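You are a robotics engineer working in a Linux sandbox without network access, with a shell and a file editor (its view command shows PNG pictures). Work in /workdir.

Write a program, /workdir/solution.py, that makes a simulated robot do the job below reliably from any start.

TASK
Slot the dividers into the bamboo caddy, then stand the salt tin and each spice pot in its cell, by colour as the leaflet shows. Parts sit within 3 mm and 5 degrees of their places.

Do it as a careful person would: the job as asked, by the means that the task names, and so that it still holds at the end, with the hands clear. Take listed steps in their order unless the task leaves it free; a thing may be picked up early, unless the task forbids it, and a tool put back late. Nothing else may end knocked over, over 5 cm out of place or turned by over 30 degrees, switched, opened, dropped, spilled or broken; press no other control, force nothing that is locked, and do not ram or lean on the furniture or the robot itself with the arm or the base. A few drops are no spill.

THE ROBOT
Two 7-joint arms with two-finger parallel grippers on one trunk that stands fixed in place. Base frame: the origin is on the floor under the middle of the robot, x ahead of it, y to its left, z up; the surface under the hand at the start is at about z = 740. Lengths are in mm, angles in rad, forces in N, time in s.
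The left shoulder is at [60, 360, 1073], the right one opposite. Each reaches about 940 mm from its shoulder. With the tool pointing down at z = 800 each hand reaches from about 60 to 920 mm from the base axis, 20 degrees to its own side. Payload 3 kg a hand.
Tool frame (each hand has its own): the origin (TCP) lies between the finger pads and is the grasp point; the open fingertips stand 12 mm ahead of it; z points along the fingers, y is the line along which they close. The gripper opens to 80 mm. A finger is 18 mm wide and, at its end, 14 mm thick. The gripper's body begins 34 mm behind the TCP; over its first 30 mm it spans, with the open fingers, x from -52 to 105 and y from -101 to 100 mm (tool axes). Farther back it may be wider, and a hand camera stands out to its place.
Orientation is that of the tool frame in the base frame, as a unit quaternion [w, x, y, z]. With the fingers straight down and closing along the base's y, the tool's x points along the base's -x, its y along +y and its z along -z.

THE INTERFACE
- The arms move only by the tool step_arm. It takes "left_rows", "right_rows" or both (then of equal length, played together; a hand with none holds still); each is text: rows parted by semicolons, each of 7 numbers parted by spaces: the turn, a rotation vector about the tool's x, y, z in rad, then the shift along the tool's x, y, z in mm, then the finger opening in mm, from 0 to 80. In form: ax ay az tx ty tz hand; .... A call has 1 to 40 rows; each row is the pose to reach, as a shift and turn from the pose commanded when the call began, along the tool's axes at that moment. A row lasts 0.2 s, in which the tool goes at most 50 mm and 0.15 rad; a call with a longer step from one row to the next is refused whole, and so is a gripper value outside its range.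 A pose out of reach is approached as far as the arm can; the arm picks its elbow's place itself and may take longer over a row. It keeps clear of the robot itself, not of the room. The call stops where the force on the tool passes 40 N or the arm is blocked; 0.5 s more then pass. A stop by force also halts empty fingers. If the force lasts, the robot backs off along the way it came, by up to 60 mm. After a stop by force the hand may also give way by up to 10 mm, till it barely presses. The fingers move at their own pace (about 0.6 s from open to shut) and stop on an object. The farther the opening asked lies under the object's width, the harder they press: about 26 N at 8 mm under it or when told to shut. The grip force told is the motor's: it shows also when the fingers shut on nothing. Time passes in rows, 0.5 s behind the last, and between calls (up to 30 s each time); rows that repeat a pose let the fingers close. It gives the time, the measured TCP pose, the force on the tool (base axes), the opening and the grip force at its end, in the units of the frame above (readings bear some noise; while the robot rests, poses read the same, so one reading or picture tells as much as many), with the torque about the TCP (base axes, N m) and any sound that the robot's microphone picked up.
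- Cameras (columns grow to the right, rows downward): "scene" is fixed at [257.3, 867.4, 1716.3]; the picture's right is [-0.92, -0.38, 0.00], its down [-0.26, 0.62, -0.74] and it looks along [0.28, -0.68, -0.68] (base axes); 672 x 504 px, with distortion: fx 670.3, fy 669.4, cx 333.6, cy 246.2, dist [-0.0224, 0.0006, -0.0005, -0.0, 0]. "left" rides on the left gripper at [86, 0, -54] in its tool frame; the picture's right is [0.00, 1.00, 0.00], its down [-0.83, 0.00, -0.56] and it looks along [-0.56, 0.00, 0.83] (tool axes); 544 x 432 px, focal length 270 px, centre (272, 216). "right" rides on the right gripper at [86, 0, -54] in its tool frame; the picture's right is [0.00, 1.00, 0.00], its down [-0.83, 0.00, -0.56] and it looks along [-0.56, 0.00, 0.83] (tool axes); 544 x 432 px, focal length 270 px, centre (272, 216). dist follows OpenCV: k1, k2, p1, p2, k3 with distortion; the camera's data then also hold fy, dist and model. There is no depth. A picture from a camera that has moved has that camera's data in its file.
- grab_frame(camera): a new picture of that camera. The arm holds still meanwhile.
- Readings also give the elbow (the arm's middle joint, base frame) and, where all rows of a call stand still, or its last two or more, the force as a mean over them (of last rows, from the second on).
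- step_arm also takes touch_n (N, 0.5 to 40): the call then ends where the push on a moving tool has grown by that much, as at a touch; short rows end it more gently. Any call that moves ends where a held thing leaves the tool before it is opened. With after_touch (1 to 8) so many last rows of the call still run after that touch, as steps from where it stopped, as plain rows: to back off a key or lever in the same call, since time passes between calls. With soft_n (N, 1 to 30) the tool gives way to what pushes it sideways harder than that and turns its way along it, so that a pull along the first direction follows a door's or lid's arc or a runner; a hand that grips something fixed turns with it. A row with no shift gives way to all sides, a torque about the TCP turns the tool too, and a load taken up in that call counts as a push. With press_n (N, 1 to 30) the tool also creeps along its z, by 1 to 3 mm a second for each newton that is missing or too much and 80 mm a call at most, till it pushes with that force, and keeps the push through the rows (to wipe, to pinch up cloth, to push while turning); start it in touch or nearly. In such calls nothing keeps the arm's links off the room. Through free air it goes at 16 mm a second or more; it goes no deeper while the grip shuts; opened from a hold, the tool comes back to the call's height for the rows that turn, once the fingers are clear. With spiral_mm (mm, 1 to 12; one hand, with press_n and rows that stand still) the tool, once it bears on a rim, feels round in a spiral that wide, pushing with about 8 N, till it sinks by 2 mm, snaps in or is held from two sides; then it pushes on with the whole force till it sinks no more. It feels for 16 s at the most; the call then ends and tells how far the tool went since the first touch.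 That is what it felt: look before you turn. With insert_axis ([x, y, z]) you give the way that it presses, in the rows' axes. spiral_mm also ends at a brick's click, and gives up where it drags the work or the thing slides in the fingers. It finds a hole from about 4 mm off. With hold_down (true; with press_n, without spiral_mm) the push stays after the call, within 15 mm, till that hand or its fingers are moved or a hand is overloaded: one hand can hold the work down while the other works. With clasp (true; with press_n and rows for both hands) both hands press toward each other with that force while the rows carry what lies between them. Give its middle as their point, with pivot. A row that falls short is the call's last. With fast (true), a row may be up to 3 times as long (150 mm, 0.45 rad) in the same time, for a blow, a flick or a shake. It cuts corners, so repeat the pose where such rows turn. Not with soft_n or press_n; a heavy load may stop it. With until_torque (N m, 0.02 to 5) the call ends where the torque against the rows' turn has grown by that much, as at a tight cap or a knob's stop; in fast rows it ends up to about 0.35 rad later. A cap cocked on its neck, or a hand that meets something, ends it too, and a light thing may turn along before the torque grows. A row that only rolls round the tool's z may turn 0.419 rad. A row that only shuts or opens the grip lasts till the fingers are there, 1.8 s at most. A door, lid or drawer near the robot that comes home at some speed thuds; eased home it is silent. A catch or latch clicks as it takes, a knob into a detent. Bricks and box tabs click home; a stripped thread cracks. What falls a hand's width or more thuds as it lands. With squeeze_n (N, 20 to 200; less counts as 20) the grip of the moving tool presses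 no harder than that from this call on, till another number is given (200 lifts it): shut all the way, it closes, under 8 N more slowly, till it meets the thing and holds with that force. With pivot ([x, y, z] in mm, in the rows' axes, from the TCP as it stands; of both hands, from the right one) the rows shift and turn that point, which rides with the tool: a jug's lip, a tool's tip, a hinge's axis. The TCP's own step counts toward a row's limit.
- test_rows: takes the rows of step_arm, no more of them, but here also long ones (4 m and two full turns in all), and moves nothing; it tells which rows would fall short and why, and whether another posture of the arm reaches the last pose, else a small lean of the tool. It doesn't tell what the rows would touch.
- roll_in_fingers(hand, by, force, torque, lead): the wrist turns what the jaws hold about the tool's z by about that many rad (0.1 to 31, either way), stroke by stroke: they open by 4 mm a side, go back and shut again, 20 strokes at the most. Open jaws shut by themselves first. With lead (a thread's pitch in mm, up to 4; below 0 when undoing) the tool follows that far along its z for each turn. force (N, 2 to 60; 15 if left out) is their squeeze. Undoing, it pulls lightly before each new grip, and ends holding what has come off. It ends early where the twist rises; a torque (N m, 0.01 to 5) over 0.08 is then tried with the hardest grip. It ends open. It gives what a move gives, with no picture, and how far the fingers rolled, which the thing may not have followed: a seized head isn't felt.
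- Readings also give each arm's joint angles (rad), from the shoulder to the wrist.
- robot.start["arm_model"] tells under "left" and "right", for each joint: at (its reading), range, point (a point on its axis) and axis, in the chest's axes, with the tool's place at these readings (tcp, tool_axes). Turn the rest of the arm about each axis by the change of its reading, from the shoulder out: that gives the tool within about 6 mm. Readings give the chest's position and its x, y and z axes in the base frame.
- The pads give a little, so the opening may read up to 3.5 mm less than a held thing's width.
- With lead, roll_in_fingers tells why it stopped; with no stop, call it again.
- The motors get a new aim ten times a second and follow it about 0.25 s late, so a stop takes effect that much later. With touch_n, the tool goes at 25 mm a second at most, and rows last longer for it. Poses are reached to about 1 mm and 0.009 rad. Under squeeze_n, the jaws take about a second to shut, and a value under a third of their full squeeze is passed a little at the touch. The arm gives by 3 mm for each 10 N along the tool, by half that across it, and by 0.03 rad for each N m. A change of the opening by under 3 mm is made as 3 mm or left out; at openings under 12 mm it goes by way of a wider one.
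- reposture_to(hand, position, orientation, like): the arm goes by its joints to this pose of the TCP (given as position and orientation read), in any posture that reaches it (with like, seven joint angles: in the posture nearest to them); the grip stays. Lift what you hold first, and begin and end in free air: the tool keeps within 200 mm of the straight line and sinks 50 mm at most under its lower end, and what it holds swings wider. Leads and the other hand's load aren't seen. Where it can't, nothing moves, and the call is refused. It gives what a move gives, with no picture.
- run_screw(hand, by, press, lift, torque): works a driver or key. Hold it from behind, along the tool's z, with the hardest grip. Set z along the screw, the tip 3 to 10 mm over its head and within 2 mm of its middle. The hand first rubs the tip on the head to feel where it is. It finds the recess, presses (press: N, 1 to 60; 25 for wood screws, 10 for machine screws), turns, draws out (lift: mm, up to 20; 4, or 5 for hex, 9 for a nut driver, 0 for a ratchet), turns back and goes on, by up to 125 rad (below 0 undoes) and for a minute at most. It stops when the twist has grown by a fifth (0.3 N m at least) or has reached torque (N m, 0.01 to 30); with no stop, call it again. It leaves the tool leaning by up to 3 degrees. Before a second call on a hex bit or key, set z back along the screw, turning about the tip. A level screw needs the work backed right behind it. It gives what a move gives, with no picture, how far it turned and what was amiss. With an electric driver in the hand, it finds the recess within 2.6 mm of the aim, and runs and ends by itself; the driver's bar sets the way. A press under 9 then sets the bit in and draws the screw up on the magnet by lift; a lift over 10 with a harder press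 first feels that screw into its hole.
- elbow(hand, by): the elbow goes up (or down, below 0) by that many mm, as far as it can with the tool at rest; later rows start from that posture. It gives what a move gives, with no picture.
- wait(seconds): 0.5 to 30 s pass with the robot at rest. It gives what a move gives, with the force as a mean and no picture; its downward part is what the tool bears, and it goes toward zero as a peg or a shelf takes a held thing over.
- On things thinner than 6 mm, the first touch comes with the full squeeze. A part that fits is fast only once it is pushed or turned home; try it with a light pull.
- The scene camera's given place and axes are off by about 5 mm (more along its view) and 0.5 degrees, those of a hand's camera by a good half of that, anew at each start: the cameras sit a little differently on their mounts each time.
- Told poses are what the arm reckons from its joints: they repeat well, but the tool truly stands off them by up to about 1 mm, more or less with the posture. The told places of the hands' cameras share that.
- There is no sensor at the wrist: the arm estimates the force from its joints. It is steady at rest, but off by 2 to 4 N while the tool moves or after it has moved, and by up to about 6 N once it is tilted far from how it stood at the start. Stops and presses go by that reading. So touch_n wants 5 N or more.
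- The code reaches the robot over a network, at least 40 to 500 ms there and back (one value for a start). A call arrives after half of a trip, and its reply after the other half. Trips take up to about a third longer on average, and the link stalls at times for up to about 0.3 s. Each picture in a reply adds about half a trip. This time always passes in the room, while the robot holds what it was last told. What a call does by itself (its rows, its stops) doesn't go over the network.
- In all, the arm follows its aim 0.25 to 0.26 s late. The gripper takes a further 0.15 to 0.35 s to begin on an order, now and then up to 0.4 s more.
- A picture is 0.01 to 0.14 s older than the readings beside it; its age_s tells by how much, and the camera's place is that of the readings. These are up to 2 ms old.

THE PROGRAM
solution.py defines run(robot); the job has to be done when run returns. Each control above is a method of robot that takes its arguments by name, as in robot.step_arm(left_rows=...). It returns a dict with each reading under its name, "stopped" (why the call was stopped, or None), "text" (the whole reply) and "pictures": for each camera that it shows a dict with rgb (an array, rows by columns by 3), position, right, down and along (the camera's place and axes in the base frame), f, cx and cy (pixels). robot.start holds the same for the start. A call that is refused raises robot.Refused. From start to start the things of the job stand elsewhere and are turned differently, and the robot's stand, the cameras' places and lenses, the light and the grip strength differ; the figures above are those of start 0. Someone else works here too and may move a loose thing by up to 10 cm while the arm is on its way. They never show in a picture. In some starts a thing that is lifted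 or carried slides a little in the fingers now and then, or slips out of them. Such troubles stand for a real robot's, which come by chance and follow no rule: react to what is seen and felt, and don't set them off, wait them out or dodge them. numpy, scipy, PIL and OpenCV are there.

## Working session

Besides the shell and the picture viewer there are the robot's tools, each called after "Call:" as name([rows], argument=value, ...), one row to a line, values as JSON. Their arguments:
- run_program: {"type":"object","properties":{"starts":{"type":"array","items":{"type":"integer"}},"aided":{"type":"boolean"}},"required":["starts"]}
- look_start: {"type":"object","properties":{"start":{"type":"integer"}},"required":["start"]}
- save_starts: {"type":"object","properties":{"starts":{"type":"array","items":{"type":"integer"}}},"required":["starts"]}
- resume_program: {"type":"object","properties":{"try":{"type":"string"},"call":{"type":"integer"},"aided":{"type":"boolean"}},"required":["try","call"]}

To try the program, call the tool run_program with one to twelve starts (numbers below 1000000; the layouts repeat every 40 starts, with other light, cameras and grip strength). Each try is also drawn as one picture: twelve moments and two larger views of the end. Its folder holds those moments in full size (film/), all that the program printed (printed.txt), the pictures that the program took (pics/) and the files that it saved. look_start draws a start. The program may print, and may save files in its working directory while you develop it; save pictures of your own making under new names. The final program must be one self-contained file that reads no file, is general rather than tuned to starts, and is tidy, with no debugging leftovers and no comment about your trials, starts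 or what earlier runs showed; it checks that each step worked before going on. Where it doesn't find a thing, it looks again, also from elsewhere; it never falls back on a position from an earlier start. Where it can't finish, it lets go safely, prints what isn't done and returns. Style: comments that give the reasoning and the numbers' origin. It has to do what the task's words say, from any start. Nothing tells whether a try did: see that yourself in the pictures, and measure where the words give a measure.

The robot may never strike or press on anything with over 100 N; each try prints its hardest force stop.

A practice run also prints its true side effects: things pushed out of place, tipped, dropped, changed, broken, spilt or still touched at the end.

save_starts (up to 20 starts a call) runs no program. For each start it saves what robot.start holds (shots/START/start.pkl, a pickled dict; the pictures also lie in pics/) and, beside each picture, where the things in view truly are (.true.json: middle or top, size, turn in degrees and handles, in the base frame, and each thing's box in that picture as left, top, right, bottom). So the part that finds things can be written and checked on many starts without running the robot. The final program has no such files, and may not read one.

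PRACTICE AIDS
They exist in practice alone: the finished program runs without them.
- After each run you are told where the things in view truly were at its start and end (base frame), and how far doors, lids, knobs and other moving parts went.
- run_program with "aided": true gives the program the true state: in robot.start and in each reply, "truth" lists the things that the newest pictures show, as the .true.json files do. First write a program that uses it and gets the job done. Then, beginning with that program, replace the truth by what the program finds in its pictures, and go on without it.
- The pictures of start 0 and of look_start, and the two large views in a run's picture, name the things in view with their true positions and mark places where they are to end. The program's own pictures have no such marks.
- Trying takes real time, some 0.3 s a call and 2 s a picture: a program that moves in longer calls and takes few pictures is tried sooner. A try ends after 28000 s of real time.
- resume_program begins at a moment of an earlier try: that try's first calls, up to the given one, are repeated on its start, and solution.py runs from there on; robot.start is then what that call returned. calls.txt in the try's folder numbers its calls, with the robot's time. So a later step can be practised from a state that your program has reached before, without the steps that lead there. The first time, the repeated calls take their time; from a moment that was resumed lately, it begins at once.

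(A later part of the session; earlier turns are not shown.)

```bash
cd /workdir && cat parts/60_job.py
```

```text
# ----------------------------------------------------------------------------
# The job
# ----------------------------------------------------------------------------

ATTEMPTS = 10        # for each part
PLAY = 0.5           # between a divider's end and the bottom of its groove
LEAD = 6.0           # how much sooner one end of a divider goes in than the other
# Spreads of a held part's pose, in its own frame: between the pads it can slide and turn, but
# hardly shift sideways. A divider is seen in its plane by one camera and across it by the other.
IN_FINGERS = (6, 0.3, 6, 0.005, 0.1, 0.005)
IN_PLANE = (8, 1e-3, 8, 1e-5, 0.15, 1e-5)
ACROSS = (1e-3, 0.5, 1e-3, 1e-5, 1e-5, 0.004)
TOLERANCE = 3.0      # of a part's place, from the task


class Job:
    def __init__(self, robot):
        self.arms = [Arm(robot, hand) for hand in HANDS]
        self.active = self.arms[0]
        self.bench = Bench()
        self.caddy = self.bench.caddy
        self.surveyed = self.inspected = False
        self.misses = 0          # how often the part in hand has failed to go in

    # -- getting about --

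    def other(self, arm):
        return self.arms[arm is self.arms[0]]

    def tall(self):
        leaflet = self.bench.leaflet
        return [] if leaflet.place is None else [(LEAFLET.hull, leaflet.place)]

    def way(self, arm, goal):
        other = self.other(arm)
        return route(arm, goal, self.tall() + body_of(other, other.tool))

    def go(self, arm, goal):
        waypoints = self.way(arm, goal)
        if waypoints is None:
            raise Trouble(f"the {arm.hand} arm has no free way")
        arm.move(*waypoints)

    def park(self, arm):
        home = hand_pose((350, 430 * arm.side, HIGH_Z))
        if apart(arm.tool, home)[0] > 10:
            self.go(arm, home)

    def take_turn(self, arm):
        """Get the other arm out of the way. A carry across the table may wind a joint up by 1 rad."""
        self.park(self.other(arm))
        self.active = arm
        if arm.load is None:
            arm.unwind(1.0)

    def rise(self, arm):
        """Go straight up, slowly enough to draw a part out from between others."""
        arm.move(lifted(arm, arm.aim), step=15)

    # -- looking --

    def look(self, arm):
        """Take a picture, and see how a pot or the tin sits in the fingers."""
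        if arm.load and not arm.holds():
            raise Trouble(f"the {arm.load.name} has slipped from the fingers")
        picture = arm.look()
        if arm.load:
            if arm.load.kind not in DIVIDERS:
                self.measure_load(arm, picture, IN_FINGERS, 6)
            picture.blockers.append((arm.load.kind.shape, arm.tool @ arm.held))
        return picture

    def measure_load(self, arm, picture, spread, doubt):
        """Fit the held part, which may have slid down in the fingers or swung about them."""
        guess, grip = arm.tool @ arm.held, inverse(arm.held)
        slips = [pose((x, 0, z)) @ grip @ pose(turn=(0, swing, 0)) @ arm.held
                 for x, z, swing in ((0, -6, 0), (0, -12, 0), (-7, 0, 0), (7, 0, 0), (0, 0, -0.2), (0, 0, 0.2))]
        found = self.bench.measure(arm.load, [picture], doubt, guess, spread, guess, () if spread is ACROSS else slips)
        if found.support > GOOD_SUPPORT:
            arm.held = inverse(arm.tool) @ found.place
        return found.support > GOOD_SUPPORT

    def overview(self, arm):
        pictures = []
        for x in (600, 400):
            self.go(arm, hand_pose((x, 240 * arm.side, 1070)))
            pictures.append(self.look(arm))
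        return pictures

    def views(self, arm, point, spins, distance, **options):
        """Pictures of a point with the hand spun by these angles, as far as the arm can take them."""
        self.take_turn(arm)
        pictures = []
        for spin in spins:
            tool = viewpoint(arm, point, spin, distance, self.tall(), **options)
            if tool is not None:
                self.go(arm, tool)
                pictures.append(self.look(arm))
        return pictures

    def calibrate(self, arm):
        """Find the camera's true seat from three views of the caddy, with the hand spun between them."""
        pictures = self.views(arm, apply(self.caddy.place, (0, 0, RIM)), np.radians((50, -25, -100)) * arm.side, 260)
        if len(pictures) < 2:
            raise Trouble(f"the {arm.hand} camera cannot get a view of the caddy")
        before = arm.camera.error
        found = fit(CADDY.shape, "wood", self.caddy.place, pictures, self.bench.shapes(self.caddy), doubt=10, calibrate=True)
        if found.support < 0.8:       # less would mean that it stood differently in one of the views
            arm.camera.error = before
            raise Trouble("the caddy is not where it was")
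        self.caddy.place = found.place
        return pictures

    def survey(self):
        """Find everything from above, then calibrate both hand cameras on the caddy."""
        bench = self.bench
        for thing in bench.things:
            thing.place = None
        pictures = [picture for arm in self.arms for picture in self.overview(arm)]
        for thing in bench.things:        # as yet the two cameras' edges may agree no better than chance
            if not bench.find(thing, pictures, 0.3) and thing in (self.caddy, bench.leaflet):
                raise Trouble(f"the {thing.name} has not been found")
        close = [picture for arm in self.arms[::-1] for picture in self.calibrate(arm)]
        bench.face_caddy(close)
        bench.leaflet.place = bench.measure(bench.leaflet, pictures).place
        if bench.take_stock(pictures, ()):
            self.look_again(self.caddy.place[:3, 3])
        bench.read_leaflet(pictures + close)
        bench.map_table(pictures)
        self.surveyed = True

    def face_short(self, part):
        """Settle which end of the short divider has the tab, which shows only from the side."""
        arm = min(self.arms, key=lambda arm: np.linalg.norm(part.place[:3, 3] - arm.shoulder))
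        centre = apply(part.place, SHORT.shape.centre)
        across = (yaw_of(part.place) - arm.bearing(centre)) % np.pi - np.pi / 2
        pictures = self.views(arm, centre, [across * 0.8], 190, slant=0.65)
        fits = [self.bench.measure(part, pictures, 7, part.place @ turn) for turn in (np.eye(4), HALF_TURN)] if pictures else []
        found = max(fits, key=lambda found: found.support, default=None)
        if found is None or found.support < GOOD_SUPPORT:
            raise Trouble("the short divider is not where it was")
        part.place = found.place

    def look_again(self, point):
        """Look round a point, and over the whole table if something is still missing then."""
        held = [arm.load for arm in self.arms]
        pictures = self.views(self.active, point, np.radians((20, -70)) * self.active.side, 330)
        if not pictures or self.bench.take_stock(pictures, held):
            for arm in (self.other(self.active), self.active):
                self.take_turn(arm)
                pictures += self.overview(arm)
            self.bench.take_stock(pictures, held)

    # -- taking hold --

    def grasp(self, thing, arm, grip):
        """Close the fingers on a thing, looking at it from above and again between the fingers.
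        Gives its pose in the tool's frame."""
        self.take_turn(arm)
        arm.span, arm.opening = grip.span, grip.span + APPROACH
        self.go(arm, lifted(arm, thing.place @ grip.tool))
        self.bench.confirm(thing, [self.look(arm)])
        tool = thing.place @ grip.tool
        arm.move(at_height(tool, arm.aim[2, 3]))
        if arm.feel_down(tool[2, 3]) > 3:
            raise Trouble(f"something is in the way of the {thing.name}")
        # From here a divider is seen end on, which tells little of its place along its length.
        self.bench.confirm(thing, [self.look(arm)], 3, (0.01, 5, 0.01, 1e-4, 1e-4, 0.05) if thing.kind in DIVIDERS else None)
        tool = thing.place @ grip.tool
        if apart(arm.tool, tool)[0] > 1.5:
            arm.move(tool)
        arm.set_grip(0)
        if not arm.holds():
            arm.set_grip(grip.span + APPROACH)
            raise Trouble(f"the grip on the {thing.name} is wrong")
        # The fingers have drawn the thing to their middle; along them it sits as it was seen.
        miss = twist(inverse(arm.tool) @ tool)
        return pose(miss[:3] * (1, 0, 1), miss[3:] * (0, 1, 0)) @ inverse(grip.tool)

    def pick(self, part, arm, grip):
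        arm.held, arm.load = self.grasp(part, arm, grip), part
        part.origin, part.place, part.seated = part.place, None, False
        arm.bite, self.misses = arm.width, 0
        self.rise(arm)

    def let_go(self, arm, margin):
        part = arm.load
        arm.set_grip(arm.span + margin)
        arm.load, part.place = None, arm.tool @ arm.held
        self.rise(arm)

    # -- putting in --

    def tool_for(self, arm, inside):
        """The tool pose that has the load at this pose in the caddy."""
        return self.caddy.place @ inside @ inverse(arm.held)

    def lower(self, arm, inside):
        """Line the load up over a pose in the caddy, then feel down to it."""
        tool = self.tool_for(arm, inside)
        arm.move(at_height(tool, arm.aim[2, 3]))
        if arm.feel_down(tool[2, 3]) > 3:
            raise Trouble(f"the {arm.load.name} has met something over the rim")

    def press_home(self, arm, seat, allowed):
        """Sink until the floor bears the load. At 10 N the arm gives 3 mm, so it aims that much deeper."""
        left = arm.feel_down(self.tool_for(arm, seat)[2, 3] - 3, 10, 2) - 3
        if left > allowed:
            raise Trouble(f"the {arm.load.name} is stuck {left:.0f} mm over its seat")

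    def stand(self, arm, seat):
        """Stand a pot or the tin in its cell, which leaves it 2 or 3 mm a side."""
        over = shifted(seat, (0, 0, RIM - FLOOR + 7))
        self.lower(arm, over)
        self.bench.confirm(self.caddy, [self.look(arm)], 3)
        arm.move(self.tool_for(arm, over))
        arm.centre(arm.held[:3, 3], apply(self.caddy.place, seat[:3, 3]))
        # Nothing can stop it between rim and floor: an early touch there means that it has slid.
        self.press_home(arm, seat, (RIM - FLOOR) / 2)

    def post_watcher(self, arm, seat):
        """Bring the other hand to where it sees the divider go in, and is not in this hand's way."""
        watcher, over = self.other(arm), shifted(seat, (0, 0, RIM - FLOOR))
        hands = [body_of(arm, tool)[0] for tool in (self.tool_for(arm, over), self.tool_for(arm, seat), arm.tool)]
        room = 45 + 15 * self.misses       # the robot keeps its hands 45 mm apart; each miss calls for another view
        for post in watch_posts(watcher, arm, self.caddy.place @ over, hands[:1] + self.bench.obstacles()):
            if clearance(body_of(watcher, post), hands, room) >= room and can_hover(watcher, post, self.tall()):
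                waypoints = self.way(watcher, post)
                if waypoints and watcher.passes(waypoints, arm, shifted(self.tool_for(arm, seat), (0, 0, -15))):
                    return watcher.move(*waypoints)
        raise Trouble(f"the {watcher.hand} hand has nowhere to watch from")

    def side_view(self, arm):
        """The other hand's picture of the work, with its pose corrected to agree with the caddy."""
        picture = self.other(arm).look()
        picture.blockers.append((hand_shape(round(arm.width)), arm.tool))
        picture.blockers += [(arm.load.kind.shape, arm.tool @ arm.held)] if arm.load else []
        found = self.bench.measure(self.caddy, [picture], 3, spread=(2, 2, 2, 0.005, 0.005, 0.005))
        if found.support < GOOD_SUPPORT:
            raise Trouble("the caddy is not where it was")
        picture.told = self.caddy.place @ inverse(found.place) @ picture.told
        del picture.blockers[2:]
        return picture

    def watch(self, arm):
        """Measure a held divider against the caddy, which each picture shows too, so that the
        errors of cameras and arms drop out. Gives its pose in the caddy."""
        own = self.look(arm)
        self.bench.confirm(self.caddy, [own], 3)
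        side = self.side_view(arm)
        if not any(self.measure_load(arm, side, IN_PLANE, doubt) for doubt in (4, 12)):
            raise Trouble(f"the {arm.load.name} cannot be made out in the fingers")
        del own.blockers[1:]
        self.measure_load(arm, own, ACROSS, 1)
        return inverse(self.caddy.place) @ arm.tool @ arm.held

    def slot(self, arm, seat):
        """Slot a divider in, one end before the other.

        It has half a millimetre of play, less than the arm's steps in place and turn add up to,
        and an end that catches only swivels it in the fingers, with too little force to be felt.
        So each end is centred by itself, and the other hand's camera sees whether both are in.
        """
        half = arm.load.kind.shape.size[0] / 2
        tilt = min(LEAD / (2 * half), 0.05)

        def tilted(end, depth, gap):
            """The pose that has this end's lower corner so far under the rim and from its groove's bottom."""
            return seat @ pose((end * (half + PLAY - gap), 0, RIM - FLOOR - depth), (0, -tilt, 0)) @ pose((-end * half, 0, 0))

        def enter(end, gap):
            corner, inside = (end * half, 0, 0), tilted(end, 4, gap)
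            arm.centre(apply(arm.held, corner), apply(self.caddy.place @ inside, corner))
            arm.feel_down(self.tool_for(arm, inside)[2, 3], step=2)

        self.post_watcher(arm, seat)
        self.lower(arm, tilted(-1, -14, 1.3))
        self.watch(arm)
        self.lower(arm, tilted(-1, -3, 1.3))
        self.watch(arm)
        enter(-1, 1.3)
        enter(1, 0.7)       # the first end now all but touches, which leaves this one all the play
        if apply(self.watch(arm), box((-half, half), (0,), (0,)))[:, 2].max() > RIM - 2:
            raise Trouble(f"the {arm.load.name} has caught on the rim")
        if arm.load.kind is SHORT:       # it keeps to its groove's bottom, so that its inner end clears the long one
            seat = seat @ pose((-PLAY, 0, 0))
        arm.move(self.tool_for(arm, shifted(seat, (0, 0, RIM - FLOOR - 10))), step=2, touch_n=10)
        self.press_home(arm, seat, TOLERANCE)

    def put(self, arm):
        """Put the load into its seat, or down on the table if this grip does not get it there."""
        part, bench = arm.load, self.bench
        self.take_turn(arm)
        tool, _ = best_tool(arm, part.kind, bench.goal_of(part), Grip(inverse(arm.held), arm.span), RELEASE, bench.obstacles())
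        if tool is not None:
            self.go(arm, lifted(arm, tool))
        if tool is None or arm.dangles() or self.misses > (4 if part.kind in DIVIDERS else 2):
            return self.set_down(arm, self.stopovers(part))
        self.misses += 1
        seat = inverse(self.caddy.place) @ tool @ arm.held
        bench.confirm(self.caddy, [self.look(arm)])
        (self.slot if part.kind in DIVIDERS else self.stand)(arm, seat)
        self.let_go(arm, RELEASE)
        part.place, part.seated = self.caddy.place @ seat, True
        pictures = [self.look(arm)]
        bench.confirm(self.caddy, pictures)
        # Half a millimetre is left for the error of measurement.
        self.check_seat(part, pictures + ([self.side_view(arm)] if part.kind in DIVIDERS else []), TOLERANCE - 0.5)

    def check_seat(self, part, pictures, allowed):
        """See that a part sits in its place. If not, it counts as loose again, to be taken anew.

        No part can be turned by 5 degrees in its cell or grooves, so only its place is judged:
        a divider's at both ends, as one of them may stand high.
        """
        if part.kind in DIVIDERS:
            spread, points = (1, 0.3, 4, 0.002, 0.03, 0.002), box(part.kind.shape.size[0] * np.array([-0.5, 0.5]), (0,), (20,))
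        else:
            spread, points = (4, 4, 1, 0.01, 0.01, 0.05 if part.kind is TIN else 1e-3), part.kind.shape.centre[None]
        found = self.bench.measure(part, pictures, 3, spread=spread)
        miss = np.linalg.norm(apply(found.place, points) - apply(part.place, points), axis=1).max()
        # Walnut against walnut, and black against a shaded cell, show only about half of their edges.
        if found.support < 0.4 or miss > allowed:
            part.place, part.seated = found.place if found.support > GOOD_SUPPORT else None, False
            raise Trouble(f"the {part.name} does not sit in its place")

    # -- getting round what is out of reach --

    def stopovers(self, part):
        """Poses on the table from which a part gets on: upright ones from which a hand can take
        it to its seat, and then, for a pot, lying ones from which it can be stood up."""
        spots, obstacles = list(itertools.islice(self.bench.free_spots(part), 12)), self.bench.obstacles(part)
        upright = None
        for place in spots:
            if plan_carry(self.arms, part.kind, place, self.bench.goal_of(part), obstacles):
                upright = place if upright is None else upright
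                yield place
        for spot, yaw in itertools.product(spots if part.kind is POT and upright is not None else (), np.radians((90, 45, 135, 0, 180))):
            place = spot @ pose(turn=(0, 0, yaw)) @ rest_pose(POT, "lying")       # at 90 degrees its cap points ahead
            if plan_carry(self.arms, POT, place, upright, obstacles):
                yield place

    def set_down(self, arm, places):
        """Put the load down at the first of these poses that the hand can reach."""
        part, grip = arm.load, Grip(inverse(arm.held), arm.span)
        self.take_turn(arm)
        tools = (best_tool(arm, part.kind, place, grip, APPROACH, self.bench.obstacles())[0] for place in places)
        tool = next((tool for tool in tools if tool is not None), None)
        if tool is None:
            raise Trouble(f"there is no room to put the {part.name} down")
        place = tool @ arm.held
        self.go(arm, lifted(arm, tool))
        self.look(arm)
        tool = place @ inverse(arm.held)
        arm.move(at_height(tool, arm.aim[2, 3]))
        early = tool[2, 3] + part.kind.tip_depth + 4       # where it would touch if it hung by the very fingertips
        # A divider that dangles may touch even sooner, with its far end. Drawn aside, it swings level.
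        draws = 6 if part.kind in DIVIDERS else 0
        while arm.feel_down(early) > 3:
            if draws == 0:
                raise Trouble(f"something is under the {part.name}")
            arm.move(shifted(arm.aim, unit((tool - place)[:3, 3] * (1, 1, 0)) * part.kind.shape.radius / 4), step=5)
            draws -= 1
        arm.feel_down(tool[2, 3] - 3, step=1.5)
        self.let_go(arm, APPROACH)
        if part.kind in DIVIDERS:       # it may have slid far along its length, which a fit would not show
            part.place = None
            self.look_again(place[:3, 3])

    def draw_caddy(self, part):
        """Draw the caddy nearer by its front wall, just so far that a hand reaches this part's seat."""
        bench, caddy = self.bench, self.caddy
        loose = bench.obstacles(caddy, *bench.seated())[:-1]
        for distance, angle in itertools.product(range(20, 130, 8), (0, 0.4, -0.4, 0.8, -0.8)):
            shift = -distance * np.array([np.cos(angle), np.sin(angle), 0])
            drawn, goal = shifted(caddy.place, shift), shifted(bench.goal_of(part), shift)
            if (clearance([(CADDY.hull, drawn)], loose) > 8
                    and plan_carry(self.arms, part.kind, goal, goal, [(CADDY.hull, drawn)] + self.tall())):
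                break
        else:
            raise Trouble(f"neither hand reaches the seat of the {part.name}")
        plan = plan_carry(self.arms, CADDY, caddy.place, caddy.place, bench.obstacles(caddy))
        if plan is None:
            raise Trouble("neither hand can take hold of the caddy")
        arm = plan[0]
        held = self.grasp(caddy, *plan)
        arm.follow(arm.line(arm.aim, shifted(arm.aim, shift), 4), touch_n=15)
        arm.set_grip(arm.span + RELEASE)
        bench.set_place(caddy, arm.tool @ held)
        self.rise(arm)
        bench.confirm(caddy, [self.look(arm)])

    def advance(self, part):
        """Take a part one step on: into its seat if that can be done, else to where it can."""
        bench, kind = self.bench, part.kind
        if self.active.load is part:
            return self.put(self.active)
        if part.place is None:
            raise Trouble(f"the {part.name} has not been found")
        if kind is SHORT:
            self.face_short(part)
        goal, obstacles = bench.goal_of(part), bench.obstacles(part)
        plan = plan_carry(self.arms, kind, part.place, goal, obstacles)
        if plan is None and plan_carry(self.arms, kind, goal, goal, obstacles) is None:
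            return self.draw_caddy(part)
        if plan is None and plan_carry(self.arms, kind, part.place, part.place, obstacles):
            plans = (plan_carry(self.arms, kind, part.place, stopover, obstacles) for stopover in self.stopovers(part))
            plan = next(filter(None, plans), None)
        if plan is None:
            raise Trouble(f"neither hand can take the {part.name}")
        self.pick(part, *plan)

    # -- the whole --

    def recover(self):
        """Get clear of the work, and find out how things stand now."""
        arm = self.active
        point = at_height(arm.tool, TABLE_Z + 20)[:3, 3]
        arm.set_grip(arm.opening)
        if arm.width < 2:        # shut on nothing
            arm.load = None
        elif arm.load and not arm.holds():        # it sits otherwise now, but must not be dropped
            arm.span = arm.width
        for each in self.arms:
            each.unwind()
        self.rise(arm)
        if arm.load is None:
            arm.opening = 80.0
        elif self.bench.measure(self.caddy, [self.look(arm)]).support > 0.8:
            return
        if self.surveyed:
            self.look_again(point)

    def persist(self, done, step):
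        """Repeat a step until done, recovering after each trouble. Gives whether it got there."""
        troubled = False
        for _ in range(ATTEMPTS):
            try:
                if troubled:
                    self.recover()
                for _ in range(6):
                    if done():
                        return True
                    step()
            except Trouble as trouble:
                print(f"Trying again: {trouble}.")
                troubled = True
        return done()

    def inspect(self):
        """Look at the filled caddy from above, in case something has been disturbed since it went in."""
        pictures = self.views(self.active, apply(self.caddy.place, (0, 0, RIM)), np.radians((20, -70)) * self.active.side, 260)
        self.bench.confirm(self.caddy, pictures)
        for part in self.bench.parts[len(self.bench.dividers):]:
            self.check_seat(part, pictures, TOLERANCE)
        self.inspected = True

    def finish(self):
        """Fill the caddy and inspect it. A part that the inspection finds amiss goes in anew."""
        part = next((part for part in self.bench.parts if not part.seated), None)
        self.advance(part) if part else self.inspect()

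    def work(self):
        if not self.persist(lambda: self.surveyed, self.survey):
            return
        for part in self.bench.parts:
            if not self.persist(lambda: part.seated, lambda: self.advance(part)):
                return
        self.persist(lambda: self.inspected, self.finish)

    def clear_up(self):
        """Put down what is still held, on the bare table or where it came from, and get the hands clear."""
        arm = self.active
        self.persist(lambda: arm.load is None, lambda: self.set_down(arm, [*self.bench.free_spots(arm.load), arm.load.origin]))
        for arm in self.arms:
            try:
                if arm.load:       # as a last resort, on whatever lies under it
                    arm.feel_down(TABLE_Z + 15)
                    self.let_go(arm, APPROACH)
                self.park(arm)
            except Trouble as trouble:
                print(f"Not parked: {trouble}.")


def run(robot):
    job = Job(robot)
    job.work()
    job.clear_up()
    undone = [part.name for part in job.bench.parts if not part.seated]
    if undone:
        print("Not done. Not in the caddy:", ", ".join(undone))
    else:
        print("Done." if job.inspected else "All parts are in, but the last look could not confirm it.")
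```

```bash
cd /workdir && cat parts/30_vision.py parts/35_search.py
```

```text
# ----------------------------------------------------------------------------
# Pictures
# ----------------------------------------------------------------------------

def ramp(values, zero, one):
    return np.clip((values - zero) / (one - zero), 0, 1)


# Each colour as soft bounds on hue (degrees), saturation and brightness, all taken after
# dividing by the grey of the table, which removes a camera's colour cast and exposure.
def hue_band(h, low, high, soft=1.5):
    return ramp(h, low - soft, low + soft) * ramp(h, high + soft, high - soft)


COLOURS = {
    "red": lambda h, s, v: hue_band(h, -15, 13) * ramp(s, 0.4, 0.55) * ramp(v, 0.3, 0.45),
    "orange": lambda h, s, v: hue_band(h, 14, 30.5) * ramp(s, 0.58, 0.72) * ramp(v, 0.55, 0.8),
    "yellow": lambda h, s, v: hue_band(h, 40.5, 62) * ramp(s, 0.55, 0.7),
    "green": lambda h, s, v: hue_band(h, 75, 140) * ramp(s, 0.22, 0.35),
    "blue": lambda h, s, v: hue_band(h, 205, 245) * ramp(s, 0.28, 0.42),
    "teal": lambda h, s, v: hue_band(h, 160, 203) * ramp(s, 0.25, 0.4),
    "black": lambda h, s, v: ramp(v, 0.62, 0.46) * ramp(s * np.minimum(v * 4, 1), 0.42, 0.3),
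    "white": lambda h, s, v: ramp(v, 1.05, 1.25) * ramp(s, 0.28, 0.18),
    "pale": lambda h, s, v: ramp(v, 1.12, 1.32) * ramp(s, 0.24, 0.15),
    "table": lambda h, s, v: ramp(v, 0.5, 0.6) * ramp(v, 1.3, 1.2) * ramp(s, 0.2, 0.13),
    "wood": lambda h, s, v: hue_band(h, 10, 62) * ramp(s, 0.25, 0.4),
    "bamboo": lambda h, s, v: hue_band(h, 29.5, 42) * ramp(s, 0.33, 0.47),
    "walnut": lambda h, s, v: hue_band(h, 5, 31) * ramp(s, 0.3, 0.44) * ramp(s * v, 0.85, 0.7),
}


class Camera:
    """What is known of a camera beyond what its pictures tell: its true seat and its grey."""

    def __init__(self, told_seat=None):
        self.told_seat = told_seat    # hand cameras: the told pose in the tool's frame
        self.error = np.eye(4)        # the true pose in the frame of the told one
        self.grey = None


class Picture:
    def __init__(self, data, camera, opening=None):
        self.data, self.camera = data, camera
        self.told = told_pose(data)
        self.rgb = np.asarray(data["rgb"], np.float32)
        self.tool = self.told @ inverse(camera.told_seat)
        self.blockers = [(fingers_shape(round(opening)), self.tool)]
        camera.grey = self._table_grey()
        self.hsv = cv2.cvtColor(cv2.GaussianBlur(self.rgb, (0, 0), 0.7) / camera.grey, cv2.COLOR_RGB2HSV)
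        self.hsv[..., 0] = (self.hsv[..., 0] + 40) % 360 - 40     # keeps the reds in one piece
        self._masks = {}

    @property
    def eye(self):
        return self.told @ self.camera.error

    def project(self, points):
        """Pixels of points in the base frame, and whether they fall into the picture."""
        local = apply(inverse(self.eye), points)
        plane = local[..., :2] / np.maximum(local[..., 2:], 1)
        pixels = plane * self.data["f"] + (self.data["cx"] - 0.5, self.data["cy"] - 0.5)
        inside = (local[..., 2] > 10) & (pixels > 3).all(-1) & (pixels < np.array(self.rgb.shape[1::-1]) - 4).all(-1)
        return pixels, inside

    def _table_grey(self):
        """The colour of the table: the most common tint among the nearly grey spots on it."""
        grid = box(np.arange(330, 900, 6), np.arange(-450, 520, 6), [TABLE_Z])
        pixels, inside = self.project(grid)
        for shape, place in self.blockers:
            inside[inside] = ~shape.hides(apply(inverse(place), self.eye[:3, 3]), apply(inverse(place), grid[inside]), 5)
        spots = sample(cv2.blur(self.rgb, (3, 3)), pixels[inside]) + 1 if inside.any() else np.ones((0, 3))
        tint = spots / spots.mean(1, keepdims=True)
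        known = self.camera.grey
        guess = np.array([1.04, 1.0, 0.96]) if known is None else known / known.mean()
        for width in (0.16, 0.07, 0.05)[known is not None:]:
            close = (np.abs(tint - guess).max(1) < width) & (spots.mean(1) > 45)
            if close.sum() < 150:
                return np.float32(guess * 130) if known is None else known
            guess = np.median(tint[close], axis=0)
        return np.float32(guess * np.median(spots[close].mean(1)))

    def mask(self, colour):
        if colour not in self._masks:
            self._masks[colour] = np.float32(COLOURS[colour](*np.moveaxis(self.hsv, 2, 0)))
        return self._masks[colour]

    def uncovered(self, others):
        """A map of the pixels that neither the fingers nor the given (shape, pose) pairs cover."""
        free = np.ones(self.rgb.shape[:2], np.float32)
        for margin, group in ((14, self.blockers), (2, others)):
            for shape, place in group:
                for piece in shape.pieces:
                    corners = apply(place, piece)
                    corners = corners[apply(inverse(self.eye), corners)[:, 2] > 5]
                    if len(corners):
                        outline = cv2.convexHull(np.int32(np.round(np.clip(self.project(corners)[0], -9000, 9000))))
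                        cv2.fillConvexPoly(free, outline, 0)
                        cv2.polylines(free, [outline], True, 0, 2 * margin)
        return free

    def edges(self, shape, place, others):
        """The shape's edge points that should show here: points, pixels, outward normals
        in the picture, and whether each lies on the outline."""
        eye = apply(inverse(place), self.eye[:3, 3])
        rays = unit(eye - shape.points)
        a, b = (rays * shape.face_a).sum(1), (rays * shape.face_b).sum(1)
        outline = (a > 0) != (b > 0)
        keep = np.flatnonzero(outline | (shape.sharp & (a > 0) & (b > 0)))
        keep = keep[self.project(apply(place, shape.points[keep]))[1]]
        keep = keep[~shape.hides(eye, shape.points[keep], -0.15)]
        for other, where in others + self.blockers:
            into = inverse(where) @ place
            keep = keep[~other.hides(apply(into, eye), apply(into, shape.points[keep]), 2.0)]
        points = shape.points[keep]
        pixels = self.project(apply(place, points))[0]
        along = unit(self.project(apply(place, points + 0.1 * shape.tangents[keep]))[0] - pixels)
        normals = along[:, ::-1] * (1, -1)
        beside = points + unit(shape.face_a + shape.face_b)[keep]
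        outward = self.project(apply(place, beside))[0] - pixels
        normals *= np.where((normals * outward).sum(1) < 0, -1, 1)[:, None]
        return points, pixels, normals, outline[keep] & ~shape.hides(eye, eye + 4 * (beside - eye), -0.15)

    def colour_steps(self, pixels, normals, reach, colour):
        """How far along each normal the colour ends, and how clearly (0 to 1)."""
        steps = np.arange(-reach - 4, reach + 4.5)
        profile = sample(self.mask(colour), pixels[:, None] + steps[:, None] * normals[:, None])
        drop = -gaussian_filter1d(profile, 1.5, axis=1, order=1, mode="nearest") * 3.8
        offsets, heights = best_peaks(drop, steps, reach)
        return offsets, ramp(heights, 0.25, 0.7)

    def contrast_steps(self, pixels, normals, reach):
        """The same for any change of colour or brightness, to a fraction of a pixel."""
        steps = np.arange(-reach - 3, reach + 3.25, 0.5)
        line = pixels[:, None] + steps[:, None] * normals[:, None]
        side = (normals[:, ::-1] * (1, -1))[:, None]
        profile = sum(sample(self.rgb, line + k * side) for k in (-1.2, 0, 1.2)) / 3
        slope = gaussian_filter1d(profile, 1.6, axis=1, order=1, mode="nearest") * 2
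        offsets, heights = best_peaks(np.linalg.norm(slope, axis=2), steps, reach)
        return offsets, ramp(heights, 3, 12)      # grey levels a pixel; the grain gives about 2


def told_pose(data):
    matrix = pose(data["position"])
    matrix[:3, :3] = Rotation.from_matrix(np.array([data["right"], data["down"], data["along"]]).T).as_matrix()
    return matrix


def sample(image, pixels):
    """The image's values at pixels of any array shape, interpolated."""
    flat = np.float32(pixels).reshape(-1, 2)
    rows = np.pad(flat, ((0, 1024 - len(flat) % 1024), (0, 0))).reshape(-1, 1024, 2)
    values = cv2.remap(image, rows, None, cv2.INTER_LINEAR, borderMode=cv2.BORDER_REPLICATE)
    return values.reshape(-1, *image.shape[2:])[:len(flat)].reshape(*pixels.shape[:-1], *image.shape[2:])


def best_peaks(curves, steps, reach):
    """Place and height of each curve's best peak within reach; near ones are preferred."""
    left, middle, right = curves[:, :-2], curves[:, 1:-1], curves[:, 2:]
    at = steps[1:-1]
    merit = middle * ((middle >= left) & (middle > right) & (np.abs(at) <= reach)) * np.exp(-(at / reach) ** 2)
    rows, best = np.arange(len(curves)), merit.argmax(1)
    a, b, c = left[rows, best], middle[rows, best], right[rows, best]
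    part = np.clip(0.5 * (a - c) / np.minimum(a - 2 * b + c, -1e-6), -0.5, 0.5)
    return at[best] + part * (steps[1] - steps[0]), b * (merit[rows, best] > 0)


# Spreads (mm, rad) of a pose about its first guess, along and about x, y, z.
STANDING = (30, 30, 0.4, 0.002, 0.002, 0.3)
TUMBLED = (30, 30, 10, 0.35, 0.15, 0.3)       # a divider that has fallen on the holder's plate and clips
ARM_SLACK = np.array([0.4, 0.4, 0.4, 0.001, 0.001, 0.001])     # the told pose against the true one
SEAT_SPREAD = np.array([3, 3, 3, 0.006, 0.006, 0.006])        # a hand camera on its mount


class Fit:
    """A fitted pose, with how many edge points were found there out of how many should show."""

    def __init__(self, place, count, expected):
        self.place, self.count, self.expected = place, count, expected
        self.support = count / max(expected, 1)


def fit(shape, colour, guess, pictures, others=(), spread=STANDING, frame=None, doubt=6.0, calibrate=False):
    """Fit a shape's pose to the edges in pictures, beginning at a guess that is off by about doubt mm.

    The first rounds follow the outline of the shape's colour, which cannot be mistaken from
    afar; the last ones follow the exact edges. The spread holds in the given frame (else the
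    shape's own). Each picture's pose has some slack, and with calibrate the camera's seat is
    fitted too.
    """
    frame = guess if frame is None else frame
    inside_frame = inverse(frame) @ guess
    camera, seat = pictures[0].camera, pictures[0].camera.error
    slack = ARM_SLACK * (1 if len(pictures) > 1 else 1e-3)
    weights = np.concatenate([spread, SEAT_SPREAD * (1 if calibrate else 1e-4), np.tile(slack, len(pictures))]) ** -2.0
    state = np.zeros((len(pictures) + 2, 6))
    told = [picture.told for picture in pictures]
    rounds = [(doubt * k, True) for k in (1.5, 1, 0.6, 0.4) if doubt * k > 1.2] + [(0, False)] * 4
    for number, (wide, by_colour) in enumerate(rounds):
        moved = frame @ pose(state[0, :3], state[0, 3:])
        place = moved @ inside_frame
        blocks, terms = [], []
        for index, picture in enumerate(pictures):
            points, pixels, normals, outline = picture.edges(shape, place, list(others))
            if by_colour and colour:
                points, pixels, normals, outline = points[outline], pixels[outline], normals[outline], outline[outline]
            if len(points) == 0:
                continue
            local = apply(inverse(picture.eye) @ place, points)
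            zoom = picture.data["f"] / np.median(local[:, 2])        # pixels a millimetre
            reach = np.ceil(np.clip(wide * zoom, 3, 40))
            if by_colour and colour:
                offsets, clear = picture.colour_steps(pixels, normals, reach, colour)
            else:
                reach = 2 if number >= len(rounds) - 2 else reach
                offsets, clear = picture.contrast_steps(pixels, normals, reach)
            # How the pixel moves along its normal as the point moves in the camera's frame.
            pull = np.c_[normals, -(normals * local[:, :2]).sum(1) / local[:, 2]] * picture.data["f"] / local[:, 2:]
            in_frame = pull @ (inverse(picture.eye) @ moved)[:3, :3]
            block = np.zeros((len(points), len(state), 6))
            block[:, 0] = np.c_[in_frame, np.cross(apply(inside_frame, points), in_frame)]
            block[:, 1] = block[:, index + 2] = -np.c_[pull, np.cross(local, pull)]
            blocks.append(block.reshape(len(points), -1))
            # An edge counts as found within a pixel, or from close by within half a millimetre.
            terms.append(np.broadcast_arrays(offsets, clear, reach / 4, max(1, zoom / 2), outline | (not shape.faint)))
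        if not blocks:
            result = Fit(guess, 0, 0)
            break
        jacobian = np.vstack(blocks)
        errors, clarity, scales, limits, judged = np.hstack(terms)
        step = np.zeros(state.size)
        for _ in range(4):
            # Neighbouring points share their errors, so each counts as if twice as noisy.
            trust = clarity / (1 + ((errors - jacobian @ step) / scales) ** 2) ** 1.5 / (2 * scales) ** 2
            normal = (jacobian.T * trust) @ jacobian + np.diag(weights)
            step = np.linalg.solve(normal, jacobian.T @ (trust * errors) - weights * state.ravel())
        state += step.reshape(state.shape)
        camera.error = seat @ pose(state[1, :3], state[1, 3:])
        for picture, original, shift in zip(pictures, told, state[2:]):
            picture.told = original @ pose(shift[:3], shift[3:])
        found = (np.abs(errors - jacobian @ step) < limits) & (clarity > 0.1)
        result = Fit(frame @ pose(state[0, :3], state[0, 3:]) @ inside_frame, int(found @ judged), int(judged.sum()))
    for picture, original in zip(pictures, told):
        picture.told = original
    if not calibrate:
        camera.error = seat
    return result


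# ----------------------------------------------------------------------------
# Searching the table
# ----------------------------------------------------------------------------

WORK_AREA = ((300, 1010), (-520, 580))     # what the hands can reach of the table


def spots(colour, points, facing=(0, 0, 0), wanted=True):
    """Points of a thing where a colour should (or should not) show when seen from the facing side."""
    return colour, np.asarray(points, float), np.broadcast_to(np.asarray(facing, float), np.shape(points)), wanted


def surround(colour, corners, margin=7.0):
    """Spots just outside a thing: beyond its top on the far side, before its foot on the near side."""
    angles = np.arange(16) * np.pi / 8
    outward = np.c_[np.cos(angles), np.sin(angles), np.zeros(16)]
    low, high = corners.min(0), corners.max(0)
    rim = np.clip((low + high) / 2 + outward * (high - low) * 0.6, low, high)
    outward = unit(np.isclose(rim, high) * (1.0, 1.0, 0) - np.isclose(rim, low) * (1.0, 1.0, 0) + 0.01 * outward)
    rim += margin * outward
    return [spots(colour, rim * (1, 1, 0) + (0, 0, z), side * outward, False) for z, side in ((high[2], -1), (low[2], 1))]


@functools.cache
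def signature(kind, colour, rest):
    """The spots by which a thing is known when it rests in the given way."""
    shape, resting = kind.shape, rest_pose(kind, rest)
    if kind is LEAFLET:
        facing = -SHEET[:3, 1]
        paper = np.vstack([box(np.linspace(-195, 195, 7), (0,), (8, 93, 181)), box((-190, 15, 190), (0,), (30, 60))])
        wood = np.vstack([box(np.linspace(40, 162, 5), (0,), (13, 45, 77)), [(-140, 0, 36), (-85, 0, 24), (-160, 0, 220), (-135, 0, 215)]])
        beside = np.vstack([box((-222, 222), (0,), (10, 40, 70)), box(np.linspace(-195, 195, 7), (0,), (-18,))])
        return [spots("white", apply(SHEET, paper), facing), spots("wood", apply(SHEET, wood), facing),
                spots("white", apply(SHEET, beside), facing, False)]
    if kind is TIN:
        # Only its sunlit top face is sure to be whiter than the table; the bands tell it from paper.
        corners = apply(resting, shape.corners)
        low, high = corners.min(0) + 6, corners.max(0) - 6
        top = box(np.linspace(low[0], high[0], 5), np.linspace(low[1], high[1], 3), (high[2] + 6,))
        bands = [spots("teal", apply(resting, box((-42, -15, 15, 42), (s * 24,), (9, 22))), s * resting[:3, 1] - (0, 0, 0.2)) for s in (-1, 1)]
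        return [spots("pale", top)] + bands + surround("pale", corners)[:1]
    inner = shape.centre + (np.random.default_rng(0).random((4000, 3)) - 0.5) * shape.size
    inner = inner[shape.gap(inner) < (-2 if kind is not POT else -4)][:48]
    return [spots(colour, apply(resting, inner))] + surround(colour, apply(resting, shape.corners))


def rest_pose(kind, rest):
    """A thing's pose over the table's spot (0, 0) when it stands, stands in the holder or lies."""
    if rest in ("standing", "racked"):
        return pose((0, 0, HOLDER_FLOOR if rest == "racked" else 0))
    turned = pose(turn=({"lying": np.pi / 2, "lying over": -np.pi / 2, "upside down": np.pi}[rest], 0, 0))
    corners = apply(turned, kind.shape.corners)
    bottom = HOLDER_FLOOR if kind in DIVIDERS else 0       # a divider lies anywhere from the table to the top of the clips
    return shifted(turned, -np.r_[(corners.min(0) + corners.max(0))[:2] / 2, corners[:, 2].min() - bottom])


def shares(marks, places, pictures, free):
    """For each place (x, y, yaw): how many spots show their colour and how many are in view,
    first of the unwanted spots, then of the wanted ones."""
    cos, sin = np.cos(places[:, 2:]), np.sin(places[:, 2:])

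    def turned(vectors):
        x, y, z = vectors.T
        return np.stack([cos * x - sin * y, sin * x + cos * y, 0 * cos + z], axis=-1)

    hits, counts = np.zeros((2, 2, len(places)))
    for colour, points, facing, wanted in marks:
        world = turned(points) + np.c_[places[:, :2], np.full(len(places), TABLE_Z)][:, None]
        facing = turned(facing)
        for picture, unexplained in zip(pictures, free):
            pixels, seen = picture.project(world)
            seen = (seen & ((facing * (picture.eye[:3, 3] - world)).sum(-1) >= 0)) * sample(unexplained, pixels)
            hits[int(wanted)] += (seen * sample(picture.mask(colour), pixels)).sum(1)
            counts[int(wanted)] += seen.sum(1)
    return hits, counts


def likeness(marks, places, pictures, free):
    """The share of wanted spots that show their colour, less that of the unwanted ones."""
    hits, counts = shares(marks, places, pictures, free)
    # The added counts keep a place that is hardly in view from scoring by luck.
    return hits[1] / (counts[1] + 8) - (hits[0] + 0.5) / (counts[0] + 2)


def search(kind, colour, pictures, others, rests, spread):
    """Find a thing in pictures; what the other (shape, pose) pairs cover is left out.

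    A grid of places is scored by colour, and the best few are fitted. Gives a Fit or None.
    """
    free = [picture.uncovered(others) for picture in pictures]
    step = 5.0 if kind in DIVIDERS else 7.0 if kind in (POT, TIN) else 14.0
    grid = box(np.arange(*WORK_AREA[0], step), np.arange(*WORK_AREA[1], step), (0,))
    best, best_merit = None, 0.0
    for rest in rests:
        marks, resting = signature(kind, colour, rest), rest_pose(kind, rest)
        half_turn = kind.turns != (0,) and rest in ("standing", "racked", "upside down")       # whether that leaves it the same
        if kind is LEAFLET:       # it faces the robot from the far side of the table
            cells, yaws = grid[grid[:, 0] > 700], np.radians(np.arange(-114, -65, 4))
        else:                     # keep the cells whose middle shows the colour, then try all turns there
            heart = marks[0][1].mean(0) if kind is TIN else apply(resting, kind.shape.centre)
            cells = grid[shares([spots(marks[0][0], [heart])], grid, pictures, free)[0][1] > 0.5]
            yaws = [0.0] if kind is POT and half_turn else np.arange(0, np.pi * (1 if half_turn else 2), 1.4 * step / kind.shape.radius)
        if len(cells) == 0:
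            continue
        places = np.array([(x, y, yaw) for x, y, _ in cells for yaw in yaws])
        scores = np.concatenate([likeness(marks, part, pictures, free) for part in np.array_split(places, len(places) // 2000 + 1)])
        for _ in range(3):
            x, y, yaw = places[scores.argmax()]
            if scores.max() < max(0.3, 0.8 * best_merit):
                break
            scores[np.hypot(places[:, 0] - x, places[:, 1] - y) < 25] = 0
            # Colour alone hardly tells one end of a thing from the other.
            for turn in (0,) if half_turn or kind is LEAFLET else (0, np.pi):
                frame = on_table(x, y, yaw + turn)
                found = fit(kind.shape, "wood" if kind is CADDY else colour, frame @ resting, pictures, others, spread, frame, step)
                frame = found.place @ inverse(resting)
                found.likeness = likeness(marks, np.array([(*frame[:2, 3], yaw_of(frame))]), pictures, free)[0]
                if found.likeness * found.support > best_merit:
                    best, best_merit = found, found.likeness * found.support
    return best
```

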